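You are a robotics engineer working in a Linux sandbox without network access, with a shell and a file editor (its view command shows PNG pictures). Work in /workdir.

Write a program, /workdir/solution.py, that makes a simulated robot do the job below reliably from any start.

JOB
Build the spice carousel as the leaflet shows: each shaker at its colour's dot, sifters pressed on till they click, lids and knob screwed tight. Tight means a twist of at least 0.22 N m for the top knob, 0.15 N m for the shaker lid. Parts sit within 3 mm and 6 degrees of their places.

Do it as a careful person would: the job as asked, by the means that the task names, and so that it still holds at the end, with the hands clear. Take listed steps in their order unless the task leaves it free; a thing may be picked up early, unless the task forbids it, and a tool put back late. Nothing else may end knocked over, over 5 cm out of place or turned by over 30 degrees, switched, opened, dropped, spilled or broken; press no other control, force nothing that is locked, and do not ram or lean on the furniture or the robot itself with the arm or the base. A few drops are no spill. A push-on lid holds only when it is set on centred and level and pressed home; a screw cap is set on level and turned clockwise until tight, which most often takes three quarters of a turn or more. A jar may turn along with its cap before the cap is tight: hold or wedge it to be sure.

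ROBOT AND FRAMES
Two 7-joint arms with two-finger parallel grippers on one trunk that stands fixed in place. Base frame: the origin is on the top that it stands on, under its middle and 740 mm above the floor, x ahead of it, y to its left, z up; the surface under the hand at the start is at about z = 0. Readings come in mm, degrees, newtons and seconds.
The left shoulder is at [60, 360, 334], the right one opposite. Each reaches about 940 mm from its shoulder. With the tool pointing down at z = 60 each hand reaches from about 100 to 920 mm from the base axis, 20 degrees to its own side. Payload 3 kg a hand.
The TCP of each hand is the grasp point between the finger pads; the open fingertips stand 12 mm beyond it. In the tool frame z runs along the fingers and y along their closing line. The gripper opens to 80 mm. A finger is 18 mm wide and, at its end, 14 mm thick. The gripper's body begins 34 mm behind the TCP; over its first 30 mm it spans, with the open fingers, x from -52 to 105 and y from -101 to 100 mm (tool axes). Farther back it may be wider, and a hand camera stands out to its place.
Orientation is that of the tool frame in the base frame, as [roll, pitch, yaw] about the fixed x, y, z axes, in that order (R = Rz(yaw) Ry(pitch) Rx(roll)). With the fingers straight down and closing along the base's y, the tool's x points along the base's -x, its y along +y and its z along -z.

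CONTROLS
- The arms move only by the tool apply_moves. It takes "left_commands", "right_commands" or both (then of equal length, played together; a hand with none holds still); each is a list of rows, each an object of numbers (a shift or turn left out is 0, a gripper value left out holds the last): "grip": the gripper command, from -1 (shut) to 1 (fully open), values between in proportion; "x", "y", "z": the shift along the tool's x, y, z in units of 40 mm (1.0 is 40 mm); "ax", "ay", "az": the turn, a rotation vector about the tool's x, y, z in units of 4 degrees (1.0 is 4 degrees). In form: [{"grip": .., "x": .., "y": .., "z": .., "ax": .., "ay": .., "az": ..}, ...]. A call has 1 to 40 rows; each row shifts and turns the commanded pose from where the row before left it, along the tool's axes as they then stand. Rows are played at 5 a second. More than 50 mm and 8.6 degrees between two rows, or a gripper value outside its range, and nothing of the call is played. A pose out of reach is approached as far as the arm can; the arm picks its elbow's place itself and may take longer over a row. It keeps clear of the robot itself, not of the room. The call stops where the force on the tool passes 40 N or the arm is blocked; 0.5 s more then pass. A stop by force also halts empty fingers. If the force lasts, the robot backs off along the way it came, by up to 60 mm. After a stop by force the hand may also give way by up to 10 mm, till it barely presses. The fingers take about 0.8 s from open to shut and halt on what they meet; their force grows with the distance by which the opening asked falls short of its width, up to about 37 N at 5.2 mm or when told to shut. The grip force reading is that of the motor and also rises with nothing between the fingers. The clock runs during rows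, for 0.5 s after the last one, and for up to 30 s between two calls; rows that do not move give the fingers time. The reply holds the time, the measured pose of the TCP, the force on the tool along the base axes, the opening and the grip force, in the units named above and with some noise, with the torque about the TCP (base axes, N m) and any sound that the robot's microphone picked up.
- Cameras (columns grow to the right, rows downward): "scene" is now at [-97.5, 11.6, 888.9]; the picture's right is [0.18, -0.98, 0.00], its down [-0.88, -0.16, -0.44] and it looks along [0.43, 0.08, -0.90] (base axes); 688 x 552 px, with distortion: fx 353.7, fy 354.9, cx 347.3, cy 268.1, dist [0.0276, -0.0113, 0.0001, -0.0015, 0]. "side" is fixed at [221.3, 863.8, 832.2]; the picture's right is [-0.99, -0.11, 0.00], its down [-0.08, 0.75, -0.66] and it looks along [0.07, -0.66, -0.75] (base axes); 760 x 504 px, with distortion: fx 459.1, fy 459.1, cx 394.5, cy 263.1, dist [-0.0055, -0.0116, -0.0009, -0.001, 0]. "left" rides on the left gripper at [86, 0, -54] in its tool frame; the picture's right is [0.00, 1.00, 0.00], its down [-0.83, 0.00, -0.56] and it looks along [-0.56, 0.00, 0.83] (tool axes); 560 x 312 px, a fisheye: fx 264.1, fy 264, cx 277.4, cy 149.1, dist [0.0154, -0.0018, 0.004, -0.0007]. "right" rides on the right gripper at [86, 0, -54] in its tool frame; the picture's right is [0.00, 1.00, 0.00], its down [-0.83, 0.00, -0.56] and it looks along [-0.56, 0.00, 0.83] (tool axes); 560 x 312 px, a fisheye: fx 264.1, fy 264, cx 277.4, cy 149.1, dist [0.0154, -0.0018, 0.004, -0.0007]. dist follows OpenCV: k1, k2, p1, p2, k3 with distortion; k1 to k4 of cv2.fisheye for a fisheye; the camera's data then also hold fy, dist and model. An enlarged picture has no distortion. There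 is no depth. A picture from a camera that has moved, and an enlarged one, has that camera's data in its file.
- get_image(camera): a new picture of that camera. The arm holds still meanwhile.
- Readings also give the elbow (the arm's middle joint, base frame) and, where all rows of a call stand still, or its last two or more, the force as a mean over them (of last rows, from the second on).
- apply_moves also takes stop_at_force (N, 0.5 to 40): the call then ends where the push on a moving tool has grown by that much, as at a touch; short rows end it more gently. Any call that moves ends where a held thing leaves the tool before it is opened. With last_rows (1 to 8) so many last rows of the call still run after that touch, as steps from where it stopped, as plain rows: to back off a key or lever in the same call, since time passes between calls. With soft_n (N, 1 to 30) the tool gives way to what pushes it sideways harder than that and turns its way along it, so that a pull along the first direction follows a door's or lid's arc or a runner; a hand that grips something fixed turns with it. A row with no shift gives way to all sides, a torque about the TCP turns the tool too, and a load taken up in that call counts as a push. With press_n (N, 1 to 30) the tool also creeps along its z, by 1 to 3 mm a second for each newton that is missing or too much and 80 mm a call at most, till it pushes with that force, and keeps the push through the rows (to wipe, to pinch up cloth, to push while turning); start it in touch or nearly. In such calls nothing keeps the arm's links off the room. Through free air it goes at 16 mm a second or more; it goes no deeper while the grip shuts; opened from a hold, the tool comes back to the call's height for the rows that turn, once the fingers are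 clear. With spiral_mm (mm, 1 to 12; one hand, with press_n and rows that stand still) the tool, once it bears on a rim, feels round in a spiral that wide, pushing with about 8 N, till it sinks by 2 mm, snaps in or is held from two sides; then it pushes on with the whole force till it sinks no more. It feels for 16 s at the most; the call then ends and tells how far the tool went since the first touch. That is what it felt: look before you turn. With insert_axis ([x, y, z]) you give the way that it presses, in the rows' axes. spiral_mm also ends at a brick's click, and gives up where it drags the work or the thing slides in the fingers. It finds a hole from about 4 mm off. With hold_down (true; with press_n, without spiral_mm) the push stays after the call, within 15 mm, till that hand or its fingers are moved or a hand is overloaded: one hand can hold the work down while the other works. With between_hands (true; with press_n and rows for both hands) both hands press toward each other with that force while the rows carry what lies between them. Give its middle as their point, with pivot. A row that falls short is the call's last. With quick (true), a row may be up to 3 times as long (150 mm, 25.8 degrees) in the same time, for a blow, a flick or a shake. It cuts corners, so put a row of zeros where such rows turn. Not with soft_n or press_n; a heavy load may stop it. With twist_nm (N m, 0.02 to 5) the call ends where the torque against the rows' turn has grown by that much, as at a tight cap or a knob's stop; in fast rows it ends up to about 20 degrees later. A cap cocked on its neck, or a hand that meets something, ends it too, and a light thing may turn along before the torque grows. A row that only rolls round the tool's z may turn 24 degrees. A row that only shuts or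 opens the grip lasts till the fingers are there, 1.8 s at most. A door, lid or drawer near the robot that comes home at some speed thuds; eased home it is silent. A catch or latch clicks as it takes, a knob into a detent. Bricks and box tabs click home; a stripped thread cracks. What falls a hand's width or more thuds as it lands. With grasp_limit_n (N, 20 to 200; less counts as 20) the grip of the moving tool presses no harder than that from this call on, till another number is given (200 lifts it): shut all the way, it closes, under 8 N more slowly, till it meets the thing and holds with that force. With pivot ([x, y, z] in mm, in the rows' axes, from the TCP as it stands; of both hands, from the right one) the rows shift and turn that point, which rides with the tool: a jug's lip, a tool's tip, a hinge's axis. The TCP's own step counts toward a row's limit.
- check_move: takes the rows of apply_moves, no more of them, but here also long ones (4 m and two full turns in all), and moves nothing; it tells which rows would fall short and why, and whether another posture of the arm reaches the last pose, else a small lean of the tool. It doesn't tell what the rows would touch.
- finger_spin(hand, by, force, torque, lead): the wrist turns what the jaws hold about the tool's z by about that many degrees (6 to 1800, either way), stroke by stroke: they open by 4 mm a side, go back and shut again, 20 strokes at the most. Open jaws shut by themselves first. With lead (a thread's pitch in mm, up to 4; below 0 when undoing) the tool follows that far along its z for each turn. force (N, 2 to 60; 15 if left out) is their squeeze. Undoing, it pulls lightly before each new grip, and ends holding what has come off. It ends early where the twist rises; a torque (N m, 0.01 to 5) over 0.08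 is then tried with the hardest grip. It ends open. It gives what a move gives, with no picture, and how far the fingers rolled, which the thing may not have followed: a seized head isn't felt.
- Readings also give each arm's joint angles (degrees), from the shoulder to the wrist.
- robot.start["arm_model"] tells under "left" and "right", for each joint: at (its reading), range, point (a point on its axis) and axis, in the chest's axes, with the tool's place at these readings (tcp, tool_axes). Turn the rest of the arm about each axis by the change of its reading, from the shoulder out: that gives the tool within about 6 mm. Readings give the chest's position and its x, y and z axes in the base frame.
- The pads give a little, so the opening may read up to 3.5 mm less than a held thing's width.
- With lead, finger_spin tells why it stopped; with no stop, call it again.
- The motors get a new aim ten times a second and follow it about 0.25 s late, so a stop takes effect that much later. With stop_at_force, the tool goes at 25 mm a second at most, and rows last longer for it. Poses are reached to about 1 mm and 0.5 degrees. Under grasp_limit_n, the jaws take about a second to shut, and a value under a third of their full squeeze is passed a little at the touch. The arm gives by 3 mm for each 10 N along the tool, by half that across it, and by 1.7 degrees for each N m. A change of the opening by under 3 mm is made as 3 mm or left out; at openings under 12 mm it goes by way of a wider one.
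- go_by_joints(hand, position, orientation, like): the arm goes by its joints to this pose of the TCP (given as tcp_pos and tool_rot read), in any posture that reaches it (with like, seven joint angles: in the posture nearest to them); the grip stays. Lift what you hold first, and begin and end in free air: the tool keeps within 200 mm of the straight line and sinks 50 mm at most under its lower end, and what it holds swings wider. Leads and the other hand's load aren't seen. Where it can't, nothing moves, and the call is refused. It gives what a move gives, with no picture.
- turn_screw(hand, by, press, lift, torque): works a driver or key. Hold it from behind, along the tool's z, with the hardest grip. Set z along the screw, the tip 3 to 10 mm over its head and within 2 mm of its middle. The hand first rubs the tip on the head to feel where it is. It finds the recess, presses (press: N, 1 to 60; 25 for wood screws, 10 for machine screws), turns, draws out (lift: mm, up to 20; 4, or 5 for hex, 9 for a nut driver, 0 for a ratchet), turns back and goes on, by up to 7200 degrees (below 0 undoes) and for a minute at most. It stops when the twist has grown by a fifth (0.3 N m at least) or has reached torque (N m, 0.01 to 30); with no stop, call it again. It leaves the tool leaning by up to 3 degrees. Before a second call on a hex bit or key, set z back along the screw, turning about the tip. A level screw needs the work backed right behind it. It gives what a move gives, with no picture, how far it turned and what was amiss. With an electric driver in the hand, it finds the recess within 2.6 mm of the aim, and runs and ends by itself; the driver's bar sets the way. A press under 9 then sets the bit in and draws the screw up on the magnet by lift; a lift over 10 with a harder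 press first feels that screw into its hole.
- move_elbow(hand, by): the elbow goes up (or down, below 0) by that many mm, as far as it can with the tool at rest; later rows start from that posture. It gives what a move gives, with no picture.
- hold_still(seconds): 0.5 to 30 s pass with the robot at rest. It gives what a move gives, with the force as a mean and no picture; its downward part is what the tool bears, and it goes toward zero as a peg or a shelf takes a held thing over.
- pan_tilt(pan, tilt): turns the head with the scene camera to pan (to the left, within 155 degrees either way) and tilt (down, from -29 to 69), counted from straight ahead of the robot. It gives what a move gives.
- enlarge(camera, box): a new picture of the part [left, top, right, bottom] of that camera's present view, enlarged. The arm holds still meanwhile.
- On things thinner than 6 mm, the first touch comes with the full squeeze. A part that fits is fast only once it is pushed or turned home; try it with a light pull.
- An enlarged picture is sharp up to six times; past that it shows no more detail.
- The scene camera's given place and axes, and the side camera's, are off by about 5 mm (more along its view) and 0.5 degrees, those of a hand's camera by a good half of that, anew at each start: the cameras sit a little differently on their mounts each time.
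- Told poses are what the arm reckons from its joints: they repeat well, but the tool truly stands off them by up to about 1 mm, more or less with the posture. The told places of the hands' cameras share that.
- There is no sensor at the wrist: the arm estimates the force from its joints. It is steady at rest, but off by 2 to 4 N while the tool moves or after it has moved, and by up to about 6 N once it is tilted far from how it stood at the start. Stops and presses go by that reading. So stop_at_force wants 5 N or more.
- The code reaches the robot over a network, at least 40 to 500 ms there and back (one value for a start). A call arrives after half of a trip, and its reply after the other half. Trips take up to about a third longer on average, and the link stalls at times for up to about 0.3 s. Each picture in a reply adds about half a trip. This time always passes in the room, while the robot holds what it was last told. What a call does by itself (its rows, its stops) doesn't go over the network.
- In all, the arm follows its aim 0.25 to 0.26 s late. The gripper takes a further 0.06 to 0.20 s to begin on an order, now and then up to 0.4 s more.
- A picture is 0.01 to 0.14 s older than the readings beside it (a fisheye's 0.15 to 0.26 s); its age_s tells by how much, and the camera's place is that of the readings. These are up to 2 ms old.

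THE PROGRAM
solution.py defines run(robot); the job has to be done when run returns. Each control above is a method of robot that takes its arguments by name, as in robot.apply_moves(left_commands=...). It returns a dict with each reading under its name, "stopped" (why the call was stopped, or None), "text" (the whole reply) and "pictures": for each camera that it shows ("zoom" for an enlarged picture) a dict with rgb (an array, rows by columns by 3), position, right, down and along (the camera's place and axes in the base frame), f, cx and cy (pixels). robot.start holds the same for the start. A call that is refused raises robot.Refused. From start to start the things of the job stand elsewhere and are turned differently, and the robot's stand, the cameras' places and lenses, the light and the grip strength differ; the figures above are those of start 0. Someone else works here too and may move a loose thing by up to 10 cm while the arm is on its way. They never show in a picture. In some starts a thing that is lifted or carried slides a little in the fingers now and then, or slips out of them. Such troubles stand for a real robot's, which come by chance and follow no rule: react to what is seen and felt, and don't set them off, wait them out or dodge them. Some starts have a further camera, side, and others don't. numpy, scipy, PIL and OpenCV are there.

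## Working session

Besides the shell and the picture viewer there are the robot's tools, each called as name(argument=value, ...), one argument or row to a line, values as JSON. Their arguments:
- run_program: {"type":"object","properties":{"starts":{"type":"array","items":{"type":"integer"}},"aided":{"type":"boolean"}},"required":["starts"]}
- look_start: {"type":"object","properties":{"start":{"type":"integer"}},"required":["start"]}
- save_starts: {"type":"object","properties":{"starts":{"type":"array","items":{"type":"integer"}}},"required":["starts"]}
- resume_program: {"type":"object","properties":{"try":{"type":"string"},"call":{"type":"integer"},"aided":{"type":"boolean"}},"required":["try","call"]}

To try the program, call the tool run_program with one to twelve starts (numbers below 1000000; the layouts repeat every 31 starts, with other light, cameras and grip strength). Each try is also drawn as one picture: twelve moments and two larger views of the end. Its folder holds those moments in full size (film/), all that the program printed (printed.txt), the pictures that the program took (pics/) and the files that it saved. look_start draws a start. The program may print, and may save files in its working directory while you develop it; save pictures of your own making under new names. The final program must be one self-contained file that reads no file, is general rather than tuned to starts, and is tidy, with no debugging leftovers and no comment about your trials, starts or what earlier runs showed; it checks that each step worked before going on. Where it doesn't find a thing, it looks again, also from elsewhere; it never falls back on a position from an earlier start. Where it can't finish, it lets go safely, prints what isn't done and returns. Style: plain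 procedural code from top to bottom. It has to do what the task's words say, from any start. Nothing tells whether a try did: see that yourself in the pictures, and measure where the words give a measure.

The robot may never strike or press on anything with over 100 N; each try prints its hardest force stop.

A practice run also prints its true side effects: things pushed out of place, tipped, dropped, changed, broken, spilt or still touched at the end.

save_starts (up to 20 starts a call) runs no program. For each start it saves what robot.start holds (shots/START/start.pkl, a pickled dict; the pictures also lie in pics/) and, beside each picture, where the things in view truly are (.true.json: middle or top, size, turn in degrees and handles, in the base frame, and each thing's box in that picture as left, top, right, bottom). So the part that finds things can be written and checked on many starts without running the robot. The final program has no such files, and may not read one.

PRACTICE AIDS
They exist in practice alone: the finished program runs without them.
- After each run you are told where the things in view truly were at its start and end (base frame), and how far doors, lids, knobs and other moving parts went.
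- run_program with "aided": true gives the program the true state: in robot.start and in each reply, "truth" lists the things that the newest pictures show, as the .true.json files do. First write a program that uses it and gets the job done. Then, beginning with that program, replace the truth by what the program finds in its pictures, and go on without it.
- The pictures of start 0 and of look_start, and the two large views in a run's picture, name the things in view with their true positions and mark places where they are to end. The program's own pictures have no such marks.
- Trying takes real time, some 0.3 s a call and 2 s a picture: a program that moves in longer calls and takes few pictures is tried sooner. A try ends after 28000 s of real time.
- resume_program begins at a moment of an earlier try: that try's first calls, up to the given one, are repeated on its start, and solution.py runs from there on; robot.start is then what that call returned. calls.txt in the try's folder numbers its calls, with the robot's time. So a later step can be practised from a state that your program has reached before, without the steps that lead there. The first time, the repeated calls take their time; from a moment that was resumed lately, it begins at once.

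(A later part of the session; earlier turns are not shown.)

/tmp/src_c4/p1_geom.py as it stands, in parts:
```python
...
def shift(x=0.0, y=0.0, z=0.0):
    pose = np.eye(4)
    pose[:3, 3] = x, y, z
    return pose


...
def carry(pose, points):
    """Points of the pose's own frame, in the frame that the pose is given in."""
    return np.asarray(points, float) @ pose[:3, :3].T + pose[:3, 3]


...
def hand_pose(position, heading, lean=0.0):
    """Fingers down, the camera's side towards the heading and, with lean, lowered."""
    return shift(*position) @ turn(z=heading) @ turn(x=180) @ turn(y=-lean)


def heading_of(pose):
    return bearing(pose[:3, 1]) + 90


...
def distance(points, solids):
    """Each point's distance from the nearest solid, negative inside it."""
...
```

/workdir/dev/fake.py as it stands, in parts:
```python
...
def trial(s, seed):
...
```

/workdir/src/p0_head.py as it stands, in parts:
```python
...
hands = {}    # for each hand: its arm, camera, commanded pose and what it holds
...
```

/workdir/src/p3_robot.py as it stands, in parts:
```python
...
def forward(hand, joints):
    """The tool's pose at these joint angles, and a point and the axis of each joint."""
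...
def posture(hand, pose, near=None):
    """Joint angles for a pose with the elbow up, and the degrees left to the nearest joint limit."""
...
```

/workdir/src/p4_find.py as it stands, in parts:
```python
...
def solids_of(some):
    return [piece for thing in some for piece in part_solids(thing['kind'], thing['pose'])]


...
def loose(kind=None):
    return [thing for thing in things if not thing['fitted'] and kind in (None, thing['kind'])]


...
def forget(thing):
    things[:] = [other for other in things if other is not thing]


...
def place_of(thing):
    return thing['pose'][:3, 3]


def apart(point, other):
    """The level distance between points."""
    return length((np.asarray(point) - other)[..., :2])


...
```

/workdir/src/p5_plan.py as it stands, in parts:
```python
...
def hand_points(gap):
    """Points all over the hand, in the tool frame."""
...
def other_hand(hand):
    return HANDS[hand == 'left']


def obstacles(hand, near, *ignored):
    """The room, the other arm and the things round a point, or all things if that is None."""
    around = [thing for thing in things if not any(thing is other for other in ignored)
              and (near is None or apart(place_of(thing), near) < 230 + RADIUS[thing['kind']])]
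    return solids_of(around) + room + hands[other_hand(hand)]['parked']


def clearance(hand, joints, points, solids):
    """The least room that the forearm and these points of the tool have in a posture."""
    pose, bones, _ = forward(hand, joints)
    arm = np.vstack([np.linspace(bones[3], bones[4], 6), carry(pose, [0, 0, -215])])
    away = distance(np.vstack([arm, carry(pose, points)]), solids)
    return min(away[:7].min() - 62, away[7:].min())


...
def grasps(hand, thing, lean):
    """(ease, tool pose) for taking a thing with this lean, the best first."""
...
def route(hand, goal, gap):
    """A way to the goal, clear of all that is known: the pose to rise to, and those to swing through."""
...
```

```bash
cd /workdir && cat > /tmp/g.py <<'E'
__name__='x'
exec(open('/workdir/dev/fake.py').read())
_adv=advance
def due(): return []
trial(2,0)
ring=loose('ring')[0]
print(hands['left']['limits'], hands['left']['shoulder'])
for x in (204,230,260):
  ring['pose']=shift(x,361,0)
  for lean in (0,-12,-25,-35,-45,12,25,35,45):
    out=[]
    for heading in range(0,360,30):
        pose=hand_pose([x,361,16],heading,lean)
        j,sp=posture('left',pose); sol=obstacles('left',pose[:3,3],ring)
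        c=clearance('left',j,hand_points(64),sol)
        out.append('%4.0f/%4.0f'%(sp,c) if sp>-20 else '    -    ')
    print(x,'%3d'%lean,' '.join(out))
E
OMP_NUM_THREADS=1 python3 /tmp/g.py
```

```text
2 0 ok 0s site False moves 0 strokes [] {} []
[[-164.  164.]
 [ -99.   99.]
 [-164.  164.]
 [   6.  174.]
 [-164.  164.]
 [ -33.  179.]
 [-209.  119.]] [ 60.1 360.1 334.2]
204   0  -16/ -96  -16/ -96  -16/ -96  -16/ -96  -16/ -96  -16/ -96  -16/ -96  -16/ -96  -16/ -96  -16/ -96  -16/ -96  -16/ -96
204 -12     -         -      -15/-112   -0/ -66   -1/ -53   -2/ -45  -13/ -52   -2/ -46   -1/ -52   -0/ -66  -15/-112     -    
204 -25     -       -7/ -74   -5/ -68   -3/ -66   -3/ -42   -4/ -33   -6/ -33   -4/ -33   -3/ -41   -3/ -66   -4/ -68   -7/ -73
204 -35     -       -9/ -83   -5/ -70   -2/ -66   -1/ -34    0/ -21    0/ -20    0/ -21   -1/ -33   -2/ -66   -5/ -70   -9/ -82
204 -45     -       -9/ -80   -4/ -69    0/ -65    4/ -28    6/  -6    7/  -2    6/  -6    4/ -27    1/ -65   -3/ -69   -9/ -78
204  12  -13/ -51  -13/  -9   -7/ -52   -0/ -66  -15/-112     -         -         -      -15/-112   -0/ -66   -1/ -53   -2/  -9
204  25   -6/  -8   -4/   0   -3/ -41   -3/ -66   -4/ -68   -7/ -73     -       -7/ -74   -5/ -68   -3/ -66   -3/ -42   -4/   1
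204  35    0/  15    0/   4   -1/ -33   -2/ -66   -5/ -70   -9/ -82     -       -9/ -83   -5/ -70   -2/ -66   -1/ -34    0/   4
204  45    7/  13    6/   3    4/ -27    1/ -65   -3/ -69   -9/ -78     -       -9/ -80   -4/ -69    0/ -65    4/ -28    6/   3
230   0  -13/ -70  -13/ -70  -13/ -70  -13/ -70  -13/ -70  -13/ -70  -13/ -70  -13/ -70  -13/ -70  -13/ -70  -13/ -70  -13/ -70
230 -12     -         -        3/ -49    2/ -40    1/ -30   -0/ -21   -9/ -30   -0/ -22    1/ -29    2/ -40    3/ -49     -    
230 -25     -       -3/ -51   -2/ -57   -0/ -40   -0/ -20   -1/  -8   -2/ -11   -1/  -8   -0/ -19   -0/ -40   -1/ -57   -3/ -50
230 -35     -       -7/ -66   -3/ -63    0/ -40    2/ -13    4/   5    4/   6    4/   5    3/ -12    1/ -40   -2/ -62   -7/ -65
230 -45     -       -7/ -70   -1/ -63    3/ -40    7/  -7   10/  21   11/  13   10/   6    7/  -6    3/ -40   -1/ -62   -7/ -69
230  12   -9/ -25   -8/  15    1/ -29    2/ -40    3/ -49     -         -         -        3/ -49    2/ -40    1/ -30   -0/  16
230  25   -2/   9   -1/  13   -0/ -19   -0/ -40   -1/ -57   -3/ -50     -       -3/ -51   -2/ -57   -0/ -40   -0/ -20   -1/  13
230  35    4/  13    4/  12    3/ -12    1/ -40   -2/ -62   -7/ -65     -       -7/ -66   -3/ -63    0/ -40    3/ -13    4/  26
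230  45   11/  13   10/   6    7/  -6    3/ -40   -1/ -62   -7/ -69     -       -7/ -70   -1/ -63    3/ -40    7/  -7   10/  23
260   0  -10/ -40  -10/ -40  -10/ -40  -10/ -40  -10/ -40  -10/ -40  -10/ -40  -10/ -40  -10/ -40  -10/ -40  -10/ -40  -10/ -40
260 -12  -17/ -81  -12/ -74    6/ -22    5/ -10    3/  -2    1/   8   -5/  -2    1/   7    3/  -1    5/ -10    6/ -22  -12/ -74
260 -25     -        1/ -38    2/ -32    3/ -10    3/   7    3/  22    3/  17    3/  14    3/   8    3/ -10    2/ -32    1/ -23
260 -35     -       -3/ -45    1/ -36    4/ -10    6/  14    8/  35    9/  16    8/   7    6/  15    4/ -10    1/ -35   -3/ -41
260 -45     -       -5/ -59    1/ -38    7/ -10   11/  20   15/  32   16/  12   15/   0   11/  21    7/ -10    2/ -37   -4/ -51
260  12   -5/  -2    1/  22    3/  -1    5/ -10    6/ -22  -12/ -74  -17/ -81  -12/ -74    6/ -22    5/ -10    3/  -2    1/  24
260  25    3/  13    3/  14    3/   7    3/ -10    2/ -32    1/ -38     -        1/ -23    2/ -32    3/ -10    3/   7    3/  14
260  35    9/   5    8/   7    6/  -1    4/ -13    1/ -35   -3/ -45     -       -3/ -42    1/ -36    4/ -10    6/  14    8/   7
260  45   16/   5   15/   0   11/  -0    7/ -10    2/ -37   -4/ -59     -       -5/ -52    1/ -38    7/ -10   11/  20   15/   7
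```

```bash
cd /workdir && cat > /tmp/g.py <<'E'
__name__='x'
exec(open('/workdir/dev/fake.py').read())
def due(): return []
trial(2,0)
ring=loose('ring')[0]; foot=loose('foot')[0]; foot['pose']=shift(300,140)
for t in loose():
    if t['kind'] in('lid','sifter','shaker') and apart(place_of(t),place_of(foot))<150: forget(t)
def who(hand,pose):
    j,sp=posture(hand,pose); P,bones,_=forward(hand,j); pts=hand_points(64)
    arm=np.vstack([np.linspace(bones[3],bones[4],6),carry(P,[0,0,-215])])
    groups=dict(things=solids_of([t for t in things if t is not ring]),**{'room%d'%i:[s] for i,s in enumerate(room)},**{'arm%d'%i:[s] for i,s in enumerate(hands[other_hand(hand)]['parked'])})
    r={k:(distance(arm,v).min()-62,distance(carry(P,pts),v).min()) for k,v in groups.items()}
    return 'sp %.0f '%sp+' '.join('%s %.0f/%.0f'%(k,*v) for k,v in r.items() if min(v)<25)
for lean in (0,12,-12,25,-25,35,-35,45):
    w=grasps('right',ring,lean)
    print(lean,[(round(a,1),round(heading_of(p))) for a,p in w[:6]])
    if w:
        for up in (0,40,80,120): print('    ',up,who('right',shift(z=up)@w[0][1]@shift(z=-70)))
        try: r=route('right',w[0][1]@shift(z=-70),80); print('  route',[s[:3,3].round() for s in r[1]])
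        except Setback as e: print('  ',e)
E
OMP_NUM_THREADS=1 python3 /tmp/g.py
```

```text
2 0 ok 0s site False moves 0 strokes [] {} []
0 []
12 []
-12 []
25 [(np.float64(6.1), 0), (np.float64(4.7), -10), (np.float64(3.6), 10), (np.float64(2.8), -20), (np.float64(2.1), -30)]
     0 sp 12 
     40 sp 12 
     80 sp 12 arm0 31/17
     120 sp 11 arm0 33/-1
  route [array([483.,   2., 260.]), array([234., 361., 120.])]
-25 []
35 [(np.float64(13.7), -10), (np.float64(11.0), -20), (np.float64(9.8), 0), (np.float64(3.5), -30)]
     0 sp 13 
     40 sp 14 
     80 sp 14 
     120 sp 14 arm0 71/16
  route [array([484.,  -3., 261.]), array([244., 354., 122.])]
-35 []
45 [(np.float64(13.7), -10), (np.float64(10.5), -20), (np.float64(3.0), -30)]
     0 sp 10 things 71/21
     40 sp 11 
     80 sp 12 
     120 sp 12 
  route [array([487.,  -5., 271.]), array([253., 353., 142.])]
```

```bash
cd /workdir && ls && ls src dev && wc -l src/*.py && cat src/p0*.py
```

```text
dev
mont.py
pics
runs
shots
solution.py
src
start0
v
dev:
base0.py
build.py
debug.py
ed.py
ev
exp1.py
exp2.py
exp3.py
exp4.py
exp5.py
explib.py
fake.py
meas.py
mk
off.py
p
pa.py
pb.py
probe1.py
probe2.py
probe3.py
show

src:
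p0_head.py
p1_geom.py
p2_vision.py
p3_robot.py
p4_find.py
p5_plan.py
p6_look.py
p7_work.py
p8_job.py
   98 src/p0_head.py
  137 src/p1_geom.py
  176 src/p2_vision.py
  177 src/p3_robot.py
  231 src/p4_find.py
  281 src/p5_plan.py
  264 src/p6_look.py
  250 src/p7_work.py
  192 src/p8_job.py
 1806 total
"""Builds the spice carousel: foot, glide ring, rack, sleeve, knob, shakers, sifters, lids.

Lengths are mm and angles degrees. A pose is a 4 x 4 matrix in the base frame; a part's own
frame lies in the middle of its underside.
"""
import functools
import itertools

import cv2
import numpy as np
from scipy import ndimage
from scipy.optimize import least_squares
from scipy.spatial.transform import Rotation

HANDS = ('left', 'right')

# Each part as upright prisms: (half the straight side, corner radius, bottom, top).
BODY = {
    'foot': [(0, 64, 0, 14.3), (0, 5, 14.3, 143), (0, 4, 143, 156)],
    'ring': [(0, 26, 0, 9)],
    'rack': [(0, 107.8, 0, 30), (0, 15, 30, 62)],
    'sleeve': [(0, 13, 0, 60)],
    'knob': [(0, 17, 0, 24)],
    'shaker': [(15.5, 6.5, 0, 58), (0, 18, 58, 75.5), (0, 15, 75.5, 83)],
    'sifter': [(0, 18, 0, 10)],
    'lid': [(0, 21.8, 0, 24.8)],
}
# Round edges that show in pictures: (radius, height).
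RIMS = {
    'foot': [(63.3, 12.9), (61.5, 14.3), (63.7, 1)],
    'ring': [(26, 8.1), (25.1, 9), (5.3, 8.1), (6.1, 9), (26, 0.7)],
    'rack': [(107.8, 30), (14.9, 61.3), (14.1, 62.1), (5.5, 61.3), (6.3, 62.1)],
    'sleeve': [(13, 59.2), (12.1, 60), (5.5, 59.2), (6.3, 60), (13, 0.7)],
    'knob': [(17, 22.8), (15.7, 24.1), (17, 0.8)],
    'shaker': [(14.9, 82.3), (14.2, 83.1), (12.5, 83.1), (18, 74.7), (16.8, 75.8), (18, 63.2)],
    'sifter': [(18, 8.7), (16.8, 10), (18, 0.5), (2, 10)],
    'lid': [(21.6, 23.9), (20.5, 24.8), (21.8, 0.5)],
}
# Colours on circles round a part's axis: (radius, height, brightness, warmth) against the table's.
# Large parts come first, as a piece of one may look like a small one.
LOOKS = {
    'rack': [(40, 30, (0.6, 2.6), (0.45, 1.3))],
    'foot': [(45, 14.3, (0.6, 2.0), (0.1, 0.45))],
    'shaker': [(6, 76, (0.2, 2.4), (0.45, 4)), (16, 75, (0.6, 3.5), (0.05, 1.2))],
    'ring': [(18, 9, (1.25, 3.5), (0.1, 0.45))],
    'lid': [(14, 24.8, (0, 0.5), (-4, 4))],
    'sleeve': [(9.5, 60, (0, 0.5), (-4, 4))],
    'sifter': [(14.5, 10, (1.25, 3.5), (0.1, 0.45)), (0.3, 10, (0, 1.1), (-4, 4))],
    'knob': [(10, 24, (0.45, 2.6), (0, 0.5)), (0.3, 24, (0.45, 3), (-0.1, 0.5))],
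}
RADIUS = {kind: 1.414 * prisms[0][0] + prisms[0][1] for kind, prisms in BODY.items()}
HEIGHT = {kind: prisms[-1][3] for kind, prisms in BODY.items()}
SYMMETRY = dict.fromkeys(BODY, 0) | {'shaker': 90, 'rack': 72}
# The spices' colours: of a label's bands against its white, and of a dot against the rack's wood.
BANDS = {'paprika': (0.93, 0.5, 0.05), 'oregano': (0.18, 0.6, 0.12), 'garlic': (0.93, 0.81, 0.05),
         'chilli': (0.75, 0.13, 0.08), 'cumin': (0.44, 0.27, 0.08)}
DOTS = {'paprika': (1.11, 0.71, 0.2), 'oregano': (0.29, 0.82, 0.33), 'garlic': (1.15, 1.11, 0.18),
        'chilli': (0.93, 0.29, 0.33), 'cumin': (0.56, 0.42, 0.26)}
COUNT = dict.fromkeys(BODY, 1) | {'shaker': 5, 'sifter': 5, 'lid': 5}

# Where the fingers take each part: (height, width).
GRIP = {'foot': (128, 10), 'ring': (13.5, 51), 'rack': (58, 29.5), 'sleeve': (54, 25), 'knob': (16, 33.5),
        'shaker': (76, 35.5), 'sifter': (14.5, 35.5), 'lid': (22, 43)}
# The leaflet's steps in their order. For each part: the one that bears it, the height of its seat
# on that, how far above the seat it first meets something, how far above it may be let go, and the
# leans that suit the hand. For threads: pitch, length in degrees, twist to apply, longest stroke.
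ANY_LEAN, OUTWARDS = (0, -12, 12, -25, 25, -35, -45), (12, 20, 28)
FIT = {
    'ring': dict(on='foot', seat=14.3, meets=142, rests=122, leans=ANY_LEAN),
    'rack': dict(on='foot', seat=23.3, meets=133, rests=50, leans=ANY_LEAN),
    'sleeve': dict(on='rack', seat=62, meets=71, rests=0, leans=ANY_LEAN),
    'knob': dict(on='sleeve', seat=60, meets=11.5, rests=8, leans=(0, 12),
                 pitch=1.25, thread=2160, torque=0.38, stroke=240),
    'shaker': dict(on='rack', seat=6, meets=24, rests=0, leans=OUTWARDS),
    'sifter': dict(on='shaker', seat=75.5, meets=7.5, rests=7, leans=OUTWARDS),
    'lid': dict(on='sifter', seat=-11, meets=21, rests=4.4, leans=OUTWARDS,
                pitch=2.5, thread=540, torque=0.28, stroke=100),
}
POCKET_RADIUS, DOT_RADIUS = 66.1, 98.4
LEAFLET_SLOPE = 61
WRIST_GIVE, ARM_GIVE = 1.7, 0.3              # degrees for each N m, mm for each N
LOWEST_OVER_ROD = 125.5                      # of the TCP, with the palm clear of the rod's tip
TABLE_X, TABLE_Y = (-40, 820), (-700, 900)   # where parts are looked for
PARK = {'left': ((290, 700, 400), 240), 'right': ((430, -330, 400), 180)}

# The hand camera's nominal place in the tool frame.
CAMERA_PLACE, CAMERA_TURN = (86.4, 0, -54.35), (-34.25, 0, 90.08)

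bot = {}      # the robot, its newest readings and what is known of the table
hands = {}    # for each hand: its arm, camera, commanded pose and what it holds
things = []   # the parts that have been found
room = []     # fixed obstacles


class Setback(Exception):
    """A step has not worked and has to be tried anew."""
```

```bash
cd /workdir && cat src/p1*.py src/p2*.py src/p3*.py
```

```text
# ---------------------------------------------------------------- geometry

def shift(x=0.0, y=0.0, z=0.0):
    pose = np.eye(4)
    pose[:3, 3] = x, y, z
    return pose


def turn(x=0.0, y=0.0, z=0.0):
    """The pose that turns by this rotation vector."""
    pose = np.eye(4)
    pose[:3, :3] = cv2.Rodrigues(np.radians([x, y, z], dtype=float))[0]
    return pose


def pose_of(position, angles):
    pose = shift(*position)
    pose[:3, :3] = Rotation.from_euler('xyz', angles, degrees=True).as_matrix()
    return pose


def inverse(pose):
    back = np.eye(4)
    back[:3, :3] = pose[:3, :3].T
    back[:3, 3] = -pose[:3, 3] @ pose[:3, :3]
    return back


def carry(pose, points):
    """Points of the pose's own frame, in the frame that the pose is given in."""
    return np.asarray(points, float) @ pose[:3, :3].T + pose[:3, 3]


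def rotation_vector(pose):
    return Rotation.from_matrix(pose[:3, :3]).as_rotvec(degrees=True)


def length(vectors):
    return np.sqrt(np.sum(np.square(vectors), axis=-1))


def unit(vectors):
    return vectors / (length(vectors)[..., None] + 1e-12)


def wrap(angle, period=360):
    return (angle + period / 2) % period - period / 2


def bearing(vector):
    return np.degrees(np.arctan2(vector[1], vector[0]))


def towards(angle):
    """Level unit vectors with these bearings."""
    angle = np.radians(angle)
    return np.stack([np.cos(angle), np.sin(angle), 0 * angle], -1)


def tilt_of(pose):
    return np.degrees(np.arccos(np.clip(pose[2, 2], -1, 1)))


def upright(pose):
    return shift(*pose[:3, 3]) @ turn(z=bearing(pose[:3, 0]))


def spun(pose, centre, angle):
    """The pose, turned about the vertical through a point."""
    return shift(*centre[:2]) @ turn(z=angle) @ shift(-centre[0], -centre[1]) @ pose


def hand_pose(position, heading, lean=0.0):
    """Fingers down, the camera's side towards the heading and, with lean, lowered."""
    return shift(*position) @ turn(z=heading) @ turn(x=180) @ turn(y=-lean)


def heading_of(pose):
    return bearing(pose[:3, 1]) + 90


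def lean_of(pose):
    return np.degrees(np.arctan2(-pose[2, 0], -pose[2, 2]))


def solid(pose, low, high, radius=0.0):
    """A box between two corners, its upright edges rounded outwards by the radius."""
    low, high = np.array(low, float), np.array(high, float)
    return inverse(pose @ shift(*(low + high) / 2)), np.abs(high - low) / 2, radius


def part_solids(kind, pose):
    return [solid(pose, (-half, -half, bottom), (half, half, top), radius)
            for half, radius, bottom, top in BODY[kind]]


def distance(points, solids):
    """Each point's distance from the nearest solid, negative inside it."""
    nearest = np.full(np.shape(points)[:-1], 1e3)
    for into, half, radius in solids:
        out = np.abs(carry(into, points)) - half
        x, y, z = out[..., 0], out[..., 1], out[..., 2]
        side = np.hypot(np.maximum(x, 0), np.maximum(y, 0)) + np.minimum(np.maximum(x, y), 0) - radius
        away = np.hypot(np.maximum(side, 0), np.maximum(z, 0)) + np.minimum(np.maximum(side, z), 0)
        nearest = np.minimum(nearest, away)
    return nearest


def hand_boxes(gap):
    """The fingers, palm, cable box, camera and wrist as pairs of corners in the tool frame."""
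    boxes = [((-23, -101, -46), (23, 101, -34)), ((-30, -101, -105), (30, 101, -46)),
             ((-52, -17, -82), (-30, 17, -45)), ((74, -17, -82), (104, 17, -52)),
             ((88, -17, -52), (96, 17, -50)), ((30, -10, -98), (82, 10, -68)),
             ((-46, -92, -200), (46, 46, -105))]
    for side in (-1, 1):
        for thick, back, front in ((14, 0, 12), (19, -12, 0), (26, -34, -12)):
            boxes.append(((-9.5, side * gap / 2, back), (9.5, side * (gap / 2 + thick), front)))
    return boxes


def hand_solids(pose, gap):
    return [solid(pose, low, high) for low, high in hand_boxes(gap)]


def outline(half, radius, count):
    """Points and tangents round a square with rounded corners, or round a circle."""
    normal = towards((np.arange(count) + 0.5) * 360 / count)
    points, tangents = radius * normal + half * np.sign(normal), np.cross([0, 0, 1], normal)
    if half:
        sides = towards(np.arange(4) * 90.0).repeat(count, 0)
        along = np.cross([0, 0, 1], sides)
        steps = np.tile(np.linspace(-half, half, count), 4)[:, None]
        points = np.vstack([points, (half + radius) * sides + steps * along])
        tangents = np.vstack([tangents, along])
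    return points, tangents


# ---------------------------------------------------------------- measuring in pictures

def project(picture, points):
    seen = carry(inverse(picture['camera']), points)
    return seen[..., :2] / np.maximum(seen[..., 2:], 1.0) * picture['f'] + picture['centre']


def sample(image, pixels):
    """The image's values at these pixels; zero outside."""
    flat = pixels.reshape(-1, 2).astype(np.float32)
    count = len(flat)
    flat = np.resize(flat, (count // 1000 + 1, 1000, 2))
    values = cv2.remap(image, flat, None, cv2.INTER_LINEAR)
    return values.reshape(flat.shape[0] * 1000, -1)[:count].reshape(pixels.shape[:-1] + image.shape[2:])


def inside(picture, pixels, border=3):
    size = np.array(picture['rgb'].shape[1::-1])
    return np.all((pixels > border) & (pixels < size - 1 - border), axis=-1)


def edge_field(rgb):
    """Edge strength with its direction as a doubled angle, so that either contrast counts alike."""
    smooth = cv2.GaussianBlur(np.sqrt(rgb.astype(np.float32) + 4), (0, 0), 1.0)
    across, down = cv2.Sobel(smooth, -1, 1, 0) / 8, cv2.Sobel(smooth, -1, 0, 1) / 8
    field = np.dstack([(across ** 2 - down ** 2).sum(2), (2 * across * down).sum(2)])
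    return field / (np.sqrt(length(field))[..., None] + 1e-6)


def levelled(field):
    """The field with strong and faint edges brought near to each other."""
    return field / (length(field)[..., None] + 0.15)


def doubled(normals):
    return np.stack([normals[..., 0] ** 2 - normals[..., 1] ** 2, 2 * normals[..., 0] * normals[..., 1]], -1)


def visible(picture, points, solids):
    """Which points lie in the picture with nothing between them and the camera."""
    way = picture['camera'][:3, 3] - points
    reach = np.minimum(1.2 * 1.19 ** np.arange(29), length(way)[:, None] - 30)
    along = points[:, None] + unit(way)[:, None] * reach[..., None]
    return inside(picture, project(picture, points)) & (distance(along, solids).min(1) > -0.45)


def part_edges(kind, eye):
    """Points and tangents of a part's edges as seen from the eye, all in its own frame."""
    pieces = []
    for radius, height in RIMS[kind]:
        points, tangents = outline(0, radius, int(np.clip(4 * radius, 12, 120)))
        pieces.append((points + [0, 0, height], tangents))
    for half, radius, bottom, top in BODY[kind]:
        if top - bottom > 11 and kind != 'rack':
            for side in (-1, 1):
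                corner = half * np.sign(towards(bearing(eye) + side * 90))
                way = eye[:2] - corner[:2]
                graze = bearing(way) + side * np.degrees(np.arccos(radius / max(length(way), radius)))
                heights = np.linspace(bottom + 2, top - 2, int(min(top - bottom, 60) / 1.5))[:, None]
                if length(way) > 1.5 * radius:
                    pieces.append((corner + radius * towards(graze) + heights * [0, 0, 1], 0 * heights + [0, 0, 1]))
    if kind == 'shaker':
        for height in (1.0, 58):
            points, tangents = outline(15.5, 6.5, 16)
            pieces.append((points + [0, 0, height], tangents))
        for height in (38, 48.7):
            points, tangents = outline(14, 8, 16)
            pieces.append((points[16:] + [0, 0, height], tangents[16:]))
    if kind == 'rack':
        for pocket in range(5):
            for (points, tangents), radius in ((outline(18.2, 5, 14), POCKET_RADIUS), (outline(0, 6.3, 12), DOT_RADIUS)):
                place = turn(z=72 * pocket) @ shift(radius, 0, 30)
                pieces.append((carry(place, points), tangents @ place[:3, :3].T))
    return np.vstack([piece[0] for piece in pieces]), np.vstack([piece[1] for piece in pieces])


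def edges_in_view(picture, kind, pose, others=()):
    points, tangents = part_edges(kind, carry(inverse(pose), picture['camera'][:3, 3]))
    shown = visible(picture, carry(pose, points), part_solids(kind, pose) + picture['hand'] + list(others))
    return points[shown], tangents[shown]


def image_edges(picture, pose, points, tangents):
    """Pixels and image normals of edge points."""
    pixels = project(picture, carry(pose, points))
    along = unit(project(picture, carry(pose, points + 0.05 * tangents)) - pixels)
    return pixels, along[:, ::-1] * [1, -1]


def agreement(picture, pose, edges):
    """From 0 to 1: how much of the edges shows where the pose has it."""
    if len(edges[0]) < 12:
        return 0.0
    pixels, normals = image_edges(picture, pose, *edges)
    field = sample(levelled(picture['field']), pixels)
    return float(np.mean(np.sum(field * doubled(normals), -1)))


def coarse_match(picture, edges, poses, axes, reach):
    """The best of the poses, each slid up to reach along the two axes, and its worth."""
    centre = carry(poses[0], edges[0].mean(0))
    scale = picture['f'] / length(centre - picture['camera'][:3, 3])
    step = max(reach / 14, 1.5 / scale)
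    blurred = cv2.GaussianBlur(levelled(picture['field']), (0, 0), 0.5 * step * scale)
    steps = np.arange(-np.ceil(reach / step), np.ceil(reach / step) + 1) * step
    slides = np.array([pair for pair in itertools.product(steps, steps) if length(pair) <= reach + step]) @ axes
    points, tangents = (values[::len(values) // 250 + 1] for values in edges)
    best = (-1, poses[0])
    for pose in poses:
        normals = image_edges(picture, pose, points, tangents)[1]
        pixels = project(picture, carry(pose, points) + slides[:, None])
        worth = np.sum(sample(blurred, pixels) * doubled(normals), -1).mean(1)
        if worth.max() > best[0]:
            best = (worth.max(), shift(*slides[worth.argmax()]) @ pose)
    return best[1], step


def nudged(pose, middle, change):
    """The pose shifted by the first three values and turned about the middle by the last three."""
    return shift(*(middle + change[:3])) @ turn(*change[3:]) @ shift(*-middle) @ pose


def refine(views, pose, freedom, start=1.0):
    """Draws the pose onto the edges of (picture, edges) pairs.

    Each row of freedom is a shift and turn by which the pose may plausibly be wrong;
    start is how far from their places the edges are first looked for.
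    """
    middle = carry(pose, np.vstack([edges[0] for _, edges in views]).mean(0))
    freedom = np.array(freedom, float)
    amount = np.zeros(len(freedom))
    taps = np.linspace(-2.5, 2.5, 21)
    for width in np.r_[np.geomspace(start, 0.12, 9), 0.12, 0.12, 0.12]:
        normal_matrix, pull = np.eye(len(amount)), -amount
        for picture, edges in views:
            now = nudged(pose, middle, amount @ freedom)
            pixels, normals = image_edges(picture, now, *edges)
            slopes = np.stack([np.sum((project(picture, carry(nudged(now, middle, 0.01 * row), edges[0])) - pixels)
                                      * normals, -1) / 0.01 for row in freedom], 1)
            spread = max(1.3, width * picture['f'] / length(middle - picture['camera'][:3, 3]))
            field = sample(picture['field'], pixels[:, None] + spread * taps[:, None] * normals[:, None])
            strength = np.maximum(2 * np.sum(field * doubled(normals)[:, None], -1) - length(field), 0)
            weights = strength ** 2 * np.exp(-taps ** 2 / 2)
            offsets = spread * (weights @ taps) / (weights.sum(1) + 1e-9)
            trust = weights.max(1) / (weights.max(1) + 0.12 ** 2) / (2 * spread) ** 2
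            normal_matrix = normal_matrix + slopes.T @ (trust[:, None] * slopes)
            pull = pull + slopes.T @ (trust * offsets) * 1.4
        amount = amount + np.linalg.solve(normal_matrix, pull)
    return nudged(pose, middle, amount @ freedom)


def standing_freedom(kind, height=1.0):
    """The ways in which an upright part may be off."""
    rows = [[10, 0, 0, 0, 0, 0], [0, 10, 0, 0, 0, 0], [0, 0, height, 0, 0, 0]]
    return rows + [[0, 0, 0, 0, 0, 10]] if kind in ('shaker', 'rack') else rows


def match_standing(picture, kind, guess, reach, swing=0, others=()):
    """An upright part's pose within reach and swing of the guess, and how well it agrees."""
    pose, edges = guess, edges_in_view(picture, kind, guess, others)
    for _ in range(3):
        if len(edges[0]) < 12:
            return guess, 0.0
        turns = np.linspace(-swing, swing, 2 * int(swing / max(reach / 8, 1.5) + 0.99) + 1)
        poses = [pose @ turn(z=angle) for angle in turns]
        pose, step = coarse_match(picture, edges, poses, np.eye(3)[:2], reach)
        edges = edges_in_view(picture, kind, pose, others)
        if reach < 6:
            break
        reach, swing = 2 * step, min(swing, 6)
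    if len(edges[0]) < 12:
        return guess, 0.0
    pose = refine([(picture, edges)], pose, standing_freedom(kind), max(step, 0.5))
    return pose, agreement(picture, pose, edges)


# ---------------------------------------------------------------- talking to the robot

def call(control, **arguments):
    reply = getattr(bot['robot'], control)(**arguments)
    bot.update(reply)
    bot['heard'] += ''.join(line for line in reply['text'].splitlines() if line.startswith('heard'))
    return reply


def tool(hand):
    return pose_of(bot[hand + '_tcp_pos'], bot[hand + '_tool_rot'])


def gap_of(hand):
    return bot[hand + '_finger_gap']


def push_of(hand):
    """The force with which the tool bears down."""
    return bot[hand + '_wrist_force'][2]


def joints_of(hand):
    return np.array(bot[hand + '_joint angles'])


def set_up(robot):
    for store in (bot, hands, things, room):
        store.clear()
    bot.update(robot.start, robot=robot, heard='', head_error=np.eye(4), site=None, barred=[])
    chest = np.array(bot['chest position'], float)
    for hand in HANDS:
        model = bot['arm_model'][hand]
        flange = shift(*(chest + model['tcp']))
        flange[:3, :3] = Rotation.from_matrix(np.transpose(model['tool_axes'])).as_matrix()
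        hands[hand] = dict(at=np.array(model['at']), limits=np.array(model['range']), flange=flange,
                           points=chest + model['point'], axes=unit(np.array(model['axis'])),
                           shoulder=chest + model['point'][0], lens=robot.start['pictures'][hand],
                           mount=np.zeros(6), aim=tool(hand), load=None)
        hands[hand]['parked'] = arm_solids(hand, posture(hand, hand_pose(*PARK[hand]))[0])


def forward(hand, joints):
    """The tool's pose at these joint angles, and a point and the axis of each joint."""
    arm = hands[hand]
    turns = Rotation.from_rotvec(arm['axes'] * (joints - arm['at'])[:, None], degrees=True).as_matrix()
    pose, points, axes = np.eye(4), np.zeros((7, 3)), np.zeros((7, 3))
    for index in range(7):
        points[index] = carry(pose, arm['points'][index])
        axes[index] = pose[:3, :3] @ arm['axes'][index]
        pose[:3, :3] = pose[:3, :3] @ turns[index]
        pose[:3, 3] = points[index] - pose[:3, :3] @ arm['points'][index]
    return pose @ arm['flange'], points, axes


def posture(hand, pose, near=None):
    """Joint angles for a pose with the elbow up, and the degrees left to the nearest joint limit."""
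    arm = hands[hand]
    if near is None:
        swing = bearing(pose[:3, 3] - arm['shoulder'])
        roll = np.sign(arm['axes'][6, 2]) * wrap(heading_of(pose) - swing - 180)
        near = [np.sign(arm['axes'][0, 2]) * swing, 10, 0, 120, 0, 50, roll]
    joints, free = np.array(near, float), [0, 1, 3, 4, 5, 6]
    for _ in range(30):
        now, points, axes = forward(hand, joints)
        error = np.r_[pose[:3, 3] - now[:3, 3], 300 * cv2.Rodrigues(pose[:3, :3] @ now[:3, :3].T)[0].ravel()]
        if length(error) < 0.5:
            middle = arm['limits'][6].mean()
            joints[6] = middle + wrap(joints[6] - middle)
            spare = np.minimum(joints - arm['limits'][:, 0], arm['limits'][:, 1] - joints)
            return joints, min(spare.min(), (joints[3] - 40) / 2)
        slopes = np.r_[np.cross(axes, now[:3, 3] - points).T, 300 * axes.T][:, free]
        step = np.degrees(np.linalg.solve(slopes.T @ slopes + 100 * np.eye(6), slopes.T @ error))
        joints[free] += step * min(1, 25 / np.abs(step).max())
    return joints, -90.0


def arm_solids(hand, joints):
    pose, points, axes = forward(hand, joints)
    links = [(points[1] - 80 * axes[1], points[1] + 80 * axes[1], 95), (points[1], points[2], 85),
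             (points[3] - 60 * axes[3], points[3] + 60 * axes[3], 80), (points[3], points[4], 75),
             (points[4], carry(pose, [0, 0, -200]), 70), (carry(pose, [0, 0, -150]), carry(pose, [0, 0, -40]), 110)]
    solids = []
    for start, end, radius in links:
        way = end - start
        along = shift(*start) @ turn(z=bearing(way)) @ turn(y=bearing([way[2], length(way[:2])]))
        solids.append(solid(along, (0, 0, -55), (0, 0, length(way) + 55), radius))
    return solids


def blend(start, goal, share):
    pose = start @ turn(*share * rotation_vector(inverse(start) @ goal))
    pose[:3, 3] += share * (goal[:3, 3] - start[:3, 3])
    return pose


def rows_through(start, poses, stride):
    rows = []
    for goal in poses:
        step = inverse(start) @ goal
        count = int(max(length(step[:3, 3]) / stride, length(rotation_vector(step)) / 8.3)) + 1
        stations = [blend(start, goal, index / count) for index in range(count + 1)]
        for before, after in zip(stations, stations[1:]):
            step = inverse(before) @ after
            values = np.r_[step[:3, 3] / 40, rotation_vector(step) / 4]
            rows.append(dict(zip(('x', 'y', 'z', 'ax', 'ay', 'az'), values.tolist())))
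        start = goal
    return rows


def note_aim(hand, meant):
    """Keeps track of the pose from which the next rows will start."""
    now = tool(hand)
    off = inverse(meant) @ now
    settled = length(off[:3, 3]) < 0.9 and length(rotation_vector(off)) < 0.3 and not bot['stopped']
    hands[hand]['aim'] = blend(meant, now, 0.35) if settled else now


def move(hand, poses, gap=None, stride=48, rest=0, **options):
    """Leads the tool through the poses and rests for some rows; tells why it stopped, or None."""
    start = hands[hand]['aim']
    rows = rows_through(start, poses, stride) + [{'z': 0.0} for _ in range(rest)]
    if gap is not None:
        rows = rows or [{}]
        rows[0]['grip'] = float(np.clip(gap / 40 - 1, -1, 1))
    for first in range(0, len(rows), 40):
        if call('apply_moves', **{hand + '_commands': rows[first:first + 40]}, **options)['stopped']:
            break
    note_aim(hand, poses[-1] if poses else start)
    return bot['stopped']


def picture_from(shot, camera, solids):
    return dict(rgb=shot['rgb'], camera=camera, f=shot['f'], centre=np.array([shot['cx'], shot['cy']]),
                field=edge_field(shot['rgb']), hand=solids)


def told_camera(shot):
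    camera = shift(*shot['position'])
    camera[:3, :3] = Rotation.from_matrix(np.c_[shot['right'], shot['down'], shot['along']]).as_matrix()
    return camera


def mounted_camera(pose, told, mount):
    """A hand camera's true pose, from the tool's pose, the told axes and the mount's error."""
    axes = inverse(pose) @ told
    axes[:3, 3] = 0
    return pose @ shift(*(CAMERA_PLACE + mount[:3])) @ turn(*mount[3:]) @ axes


def snap(hand, point, radius):
    """An enlarged picture from a hand's camera of what lies within the radius of a point."""
    pose, lens = tool(hand), hands[hand]['lens']
    seen = carry(inverse(pose @ pose_of(CAMERA_PLACE, CAMERA_TURN)), point)
    size = np.array(lens['rgb'].shape[1::-1])
    middle = [lens['cx'], lens['cy']] + lens['f'] * np.arctan2(length(seen[:2]), seen[2]) * unit(seen[:2])
    half = np.clip(lens['f'] * np.arcsin(min(radius / length(seen), 0.95)), 46, size[0] / 2)
    low = np.clip(middle - half, 0, np.maximum(size - 2 * half, 0))
    box = np.r_[low, np.minimum(low + 2 * half, size)].astype(int).tolist()
    shot = call('enlarge', camera=hand, box=box)['pictures']['zoom']
    told = told_camera(shot)
    picture = picture_from(shot, mounted_camera(pose, told, hands[hand]['mount']), hand_solids(pose, gap_of(hand)))
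    return dict(picture, tool=pose, told=told)


def scene_snap(point, radius):
    """An enlarged picture from the head of what lies within the radius of a point."""
    lens = bot['robot'].start['pictures']['scene']
    seen = carry(inverse(told_camera(lens)), point)
    size = np.array(lens['rgb'].shape[1::-1])
    middle = [lens['cx'], lens['cy']] + lens['f'] * seen[:2] / seen[2]
    half = np.minimum(lens['f'] * radius / seen[2] * size / size[1], size / 2)
    low = np.clip(middle - half, 0, size - 2 * half)
    shot = call('enlarge', camera='scene', box=np.r_[low, low + 2 * half].astype(int).tolist())['pictures']['zoom']
    return picture_from(shot, bot['head_error'] @ told_camera(shot), [])
```

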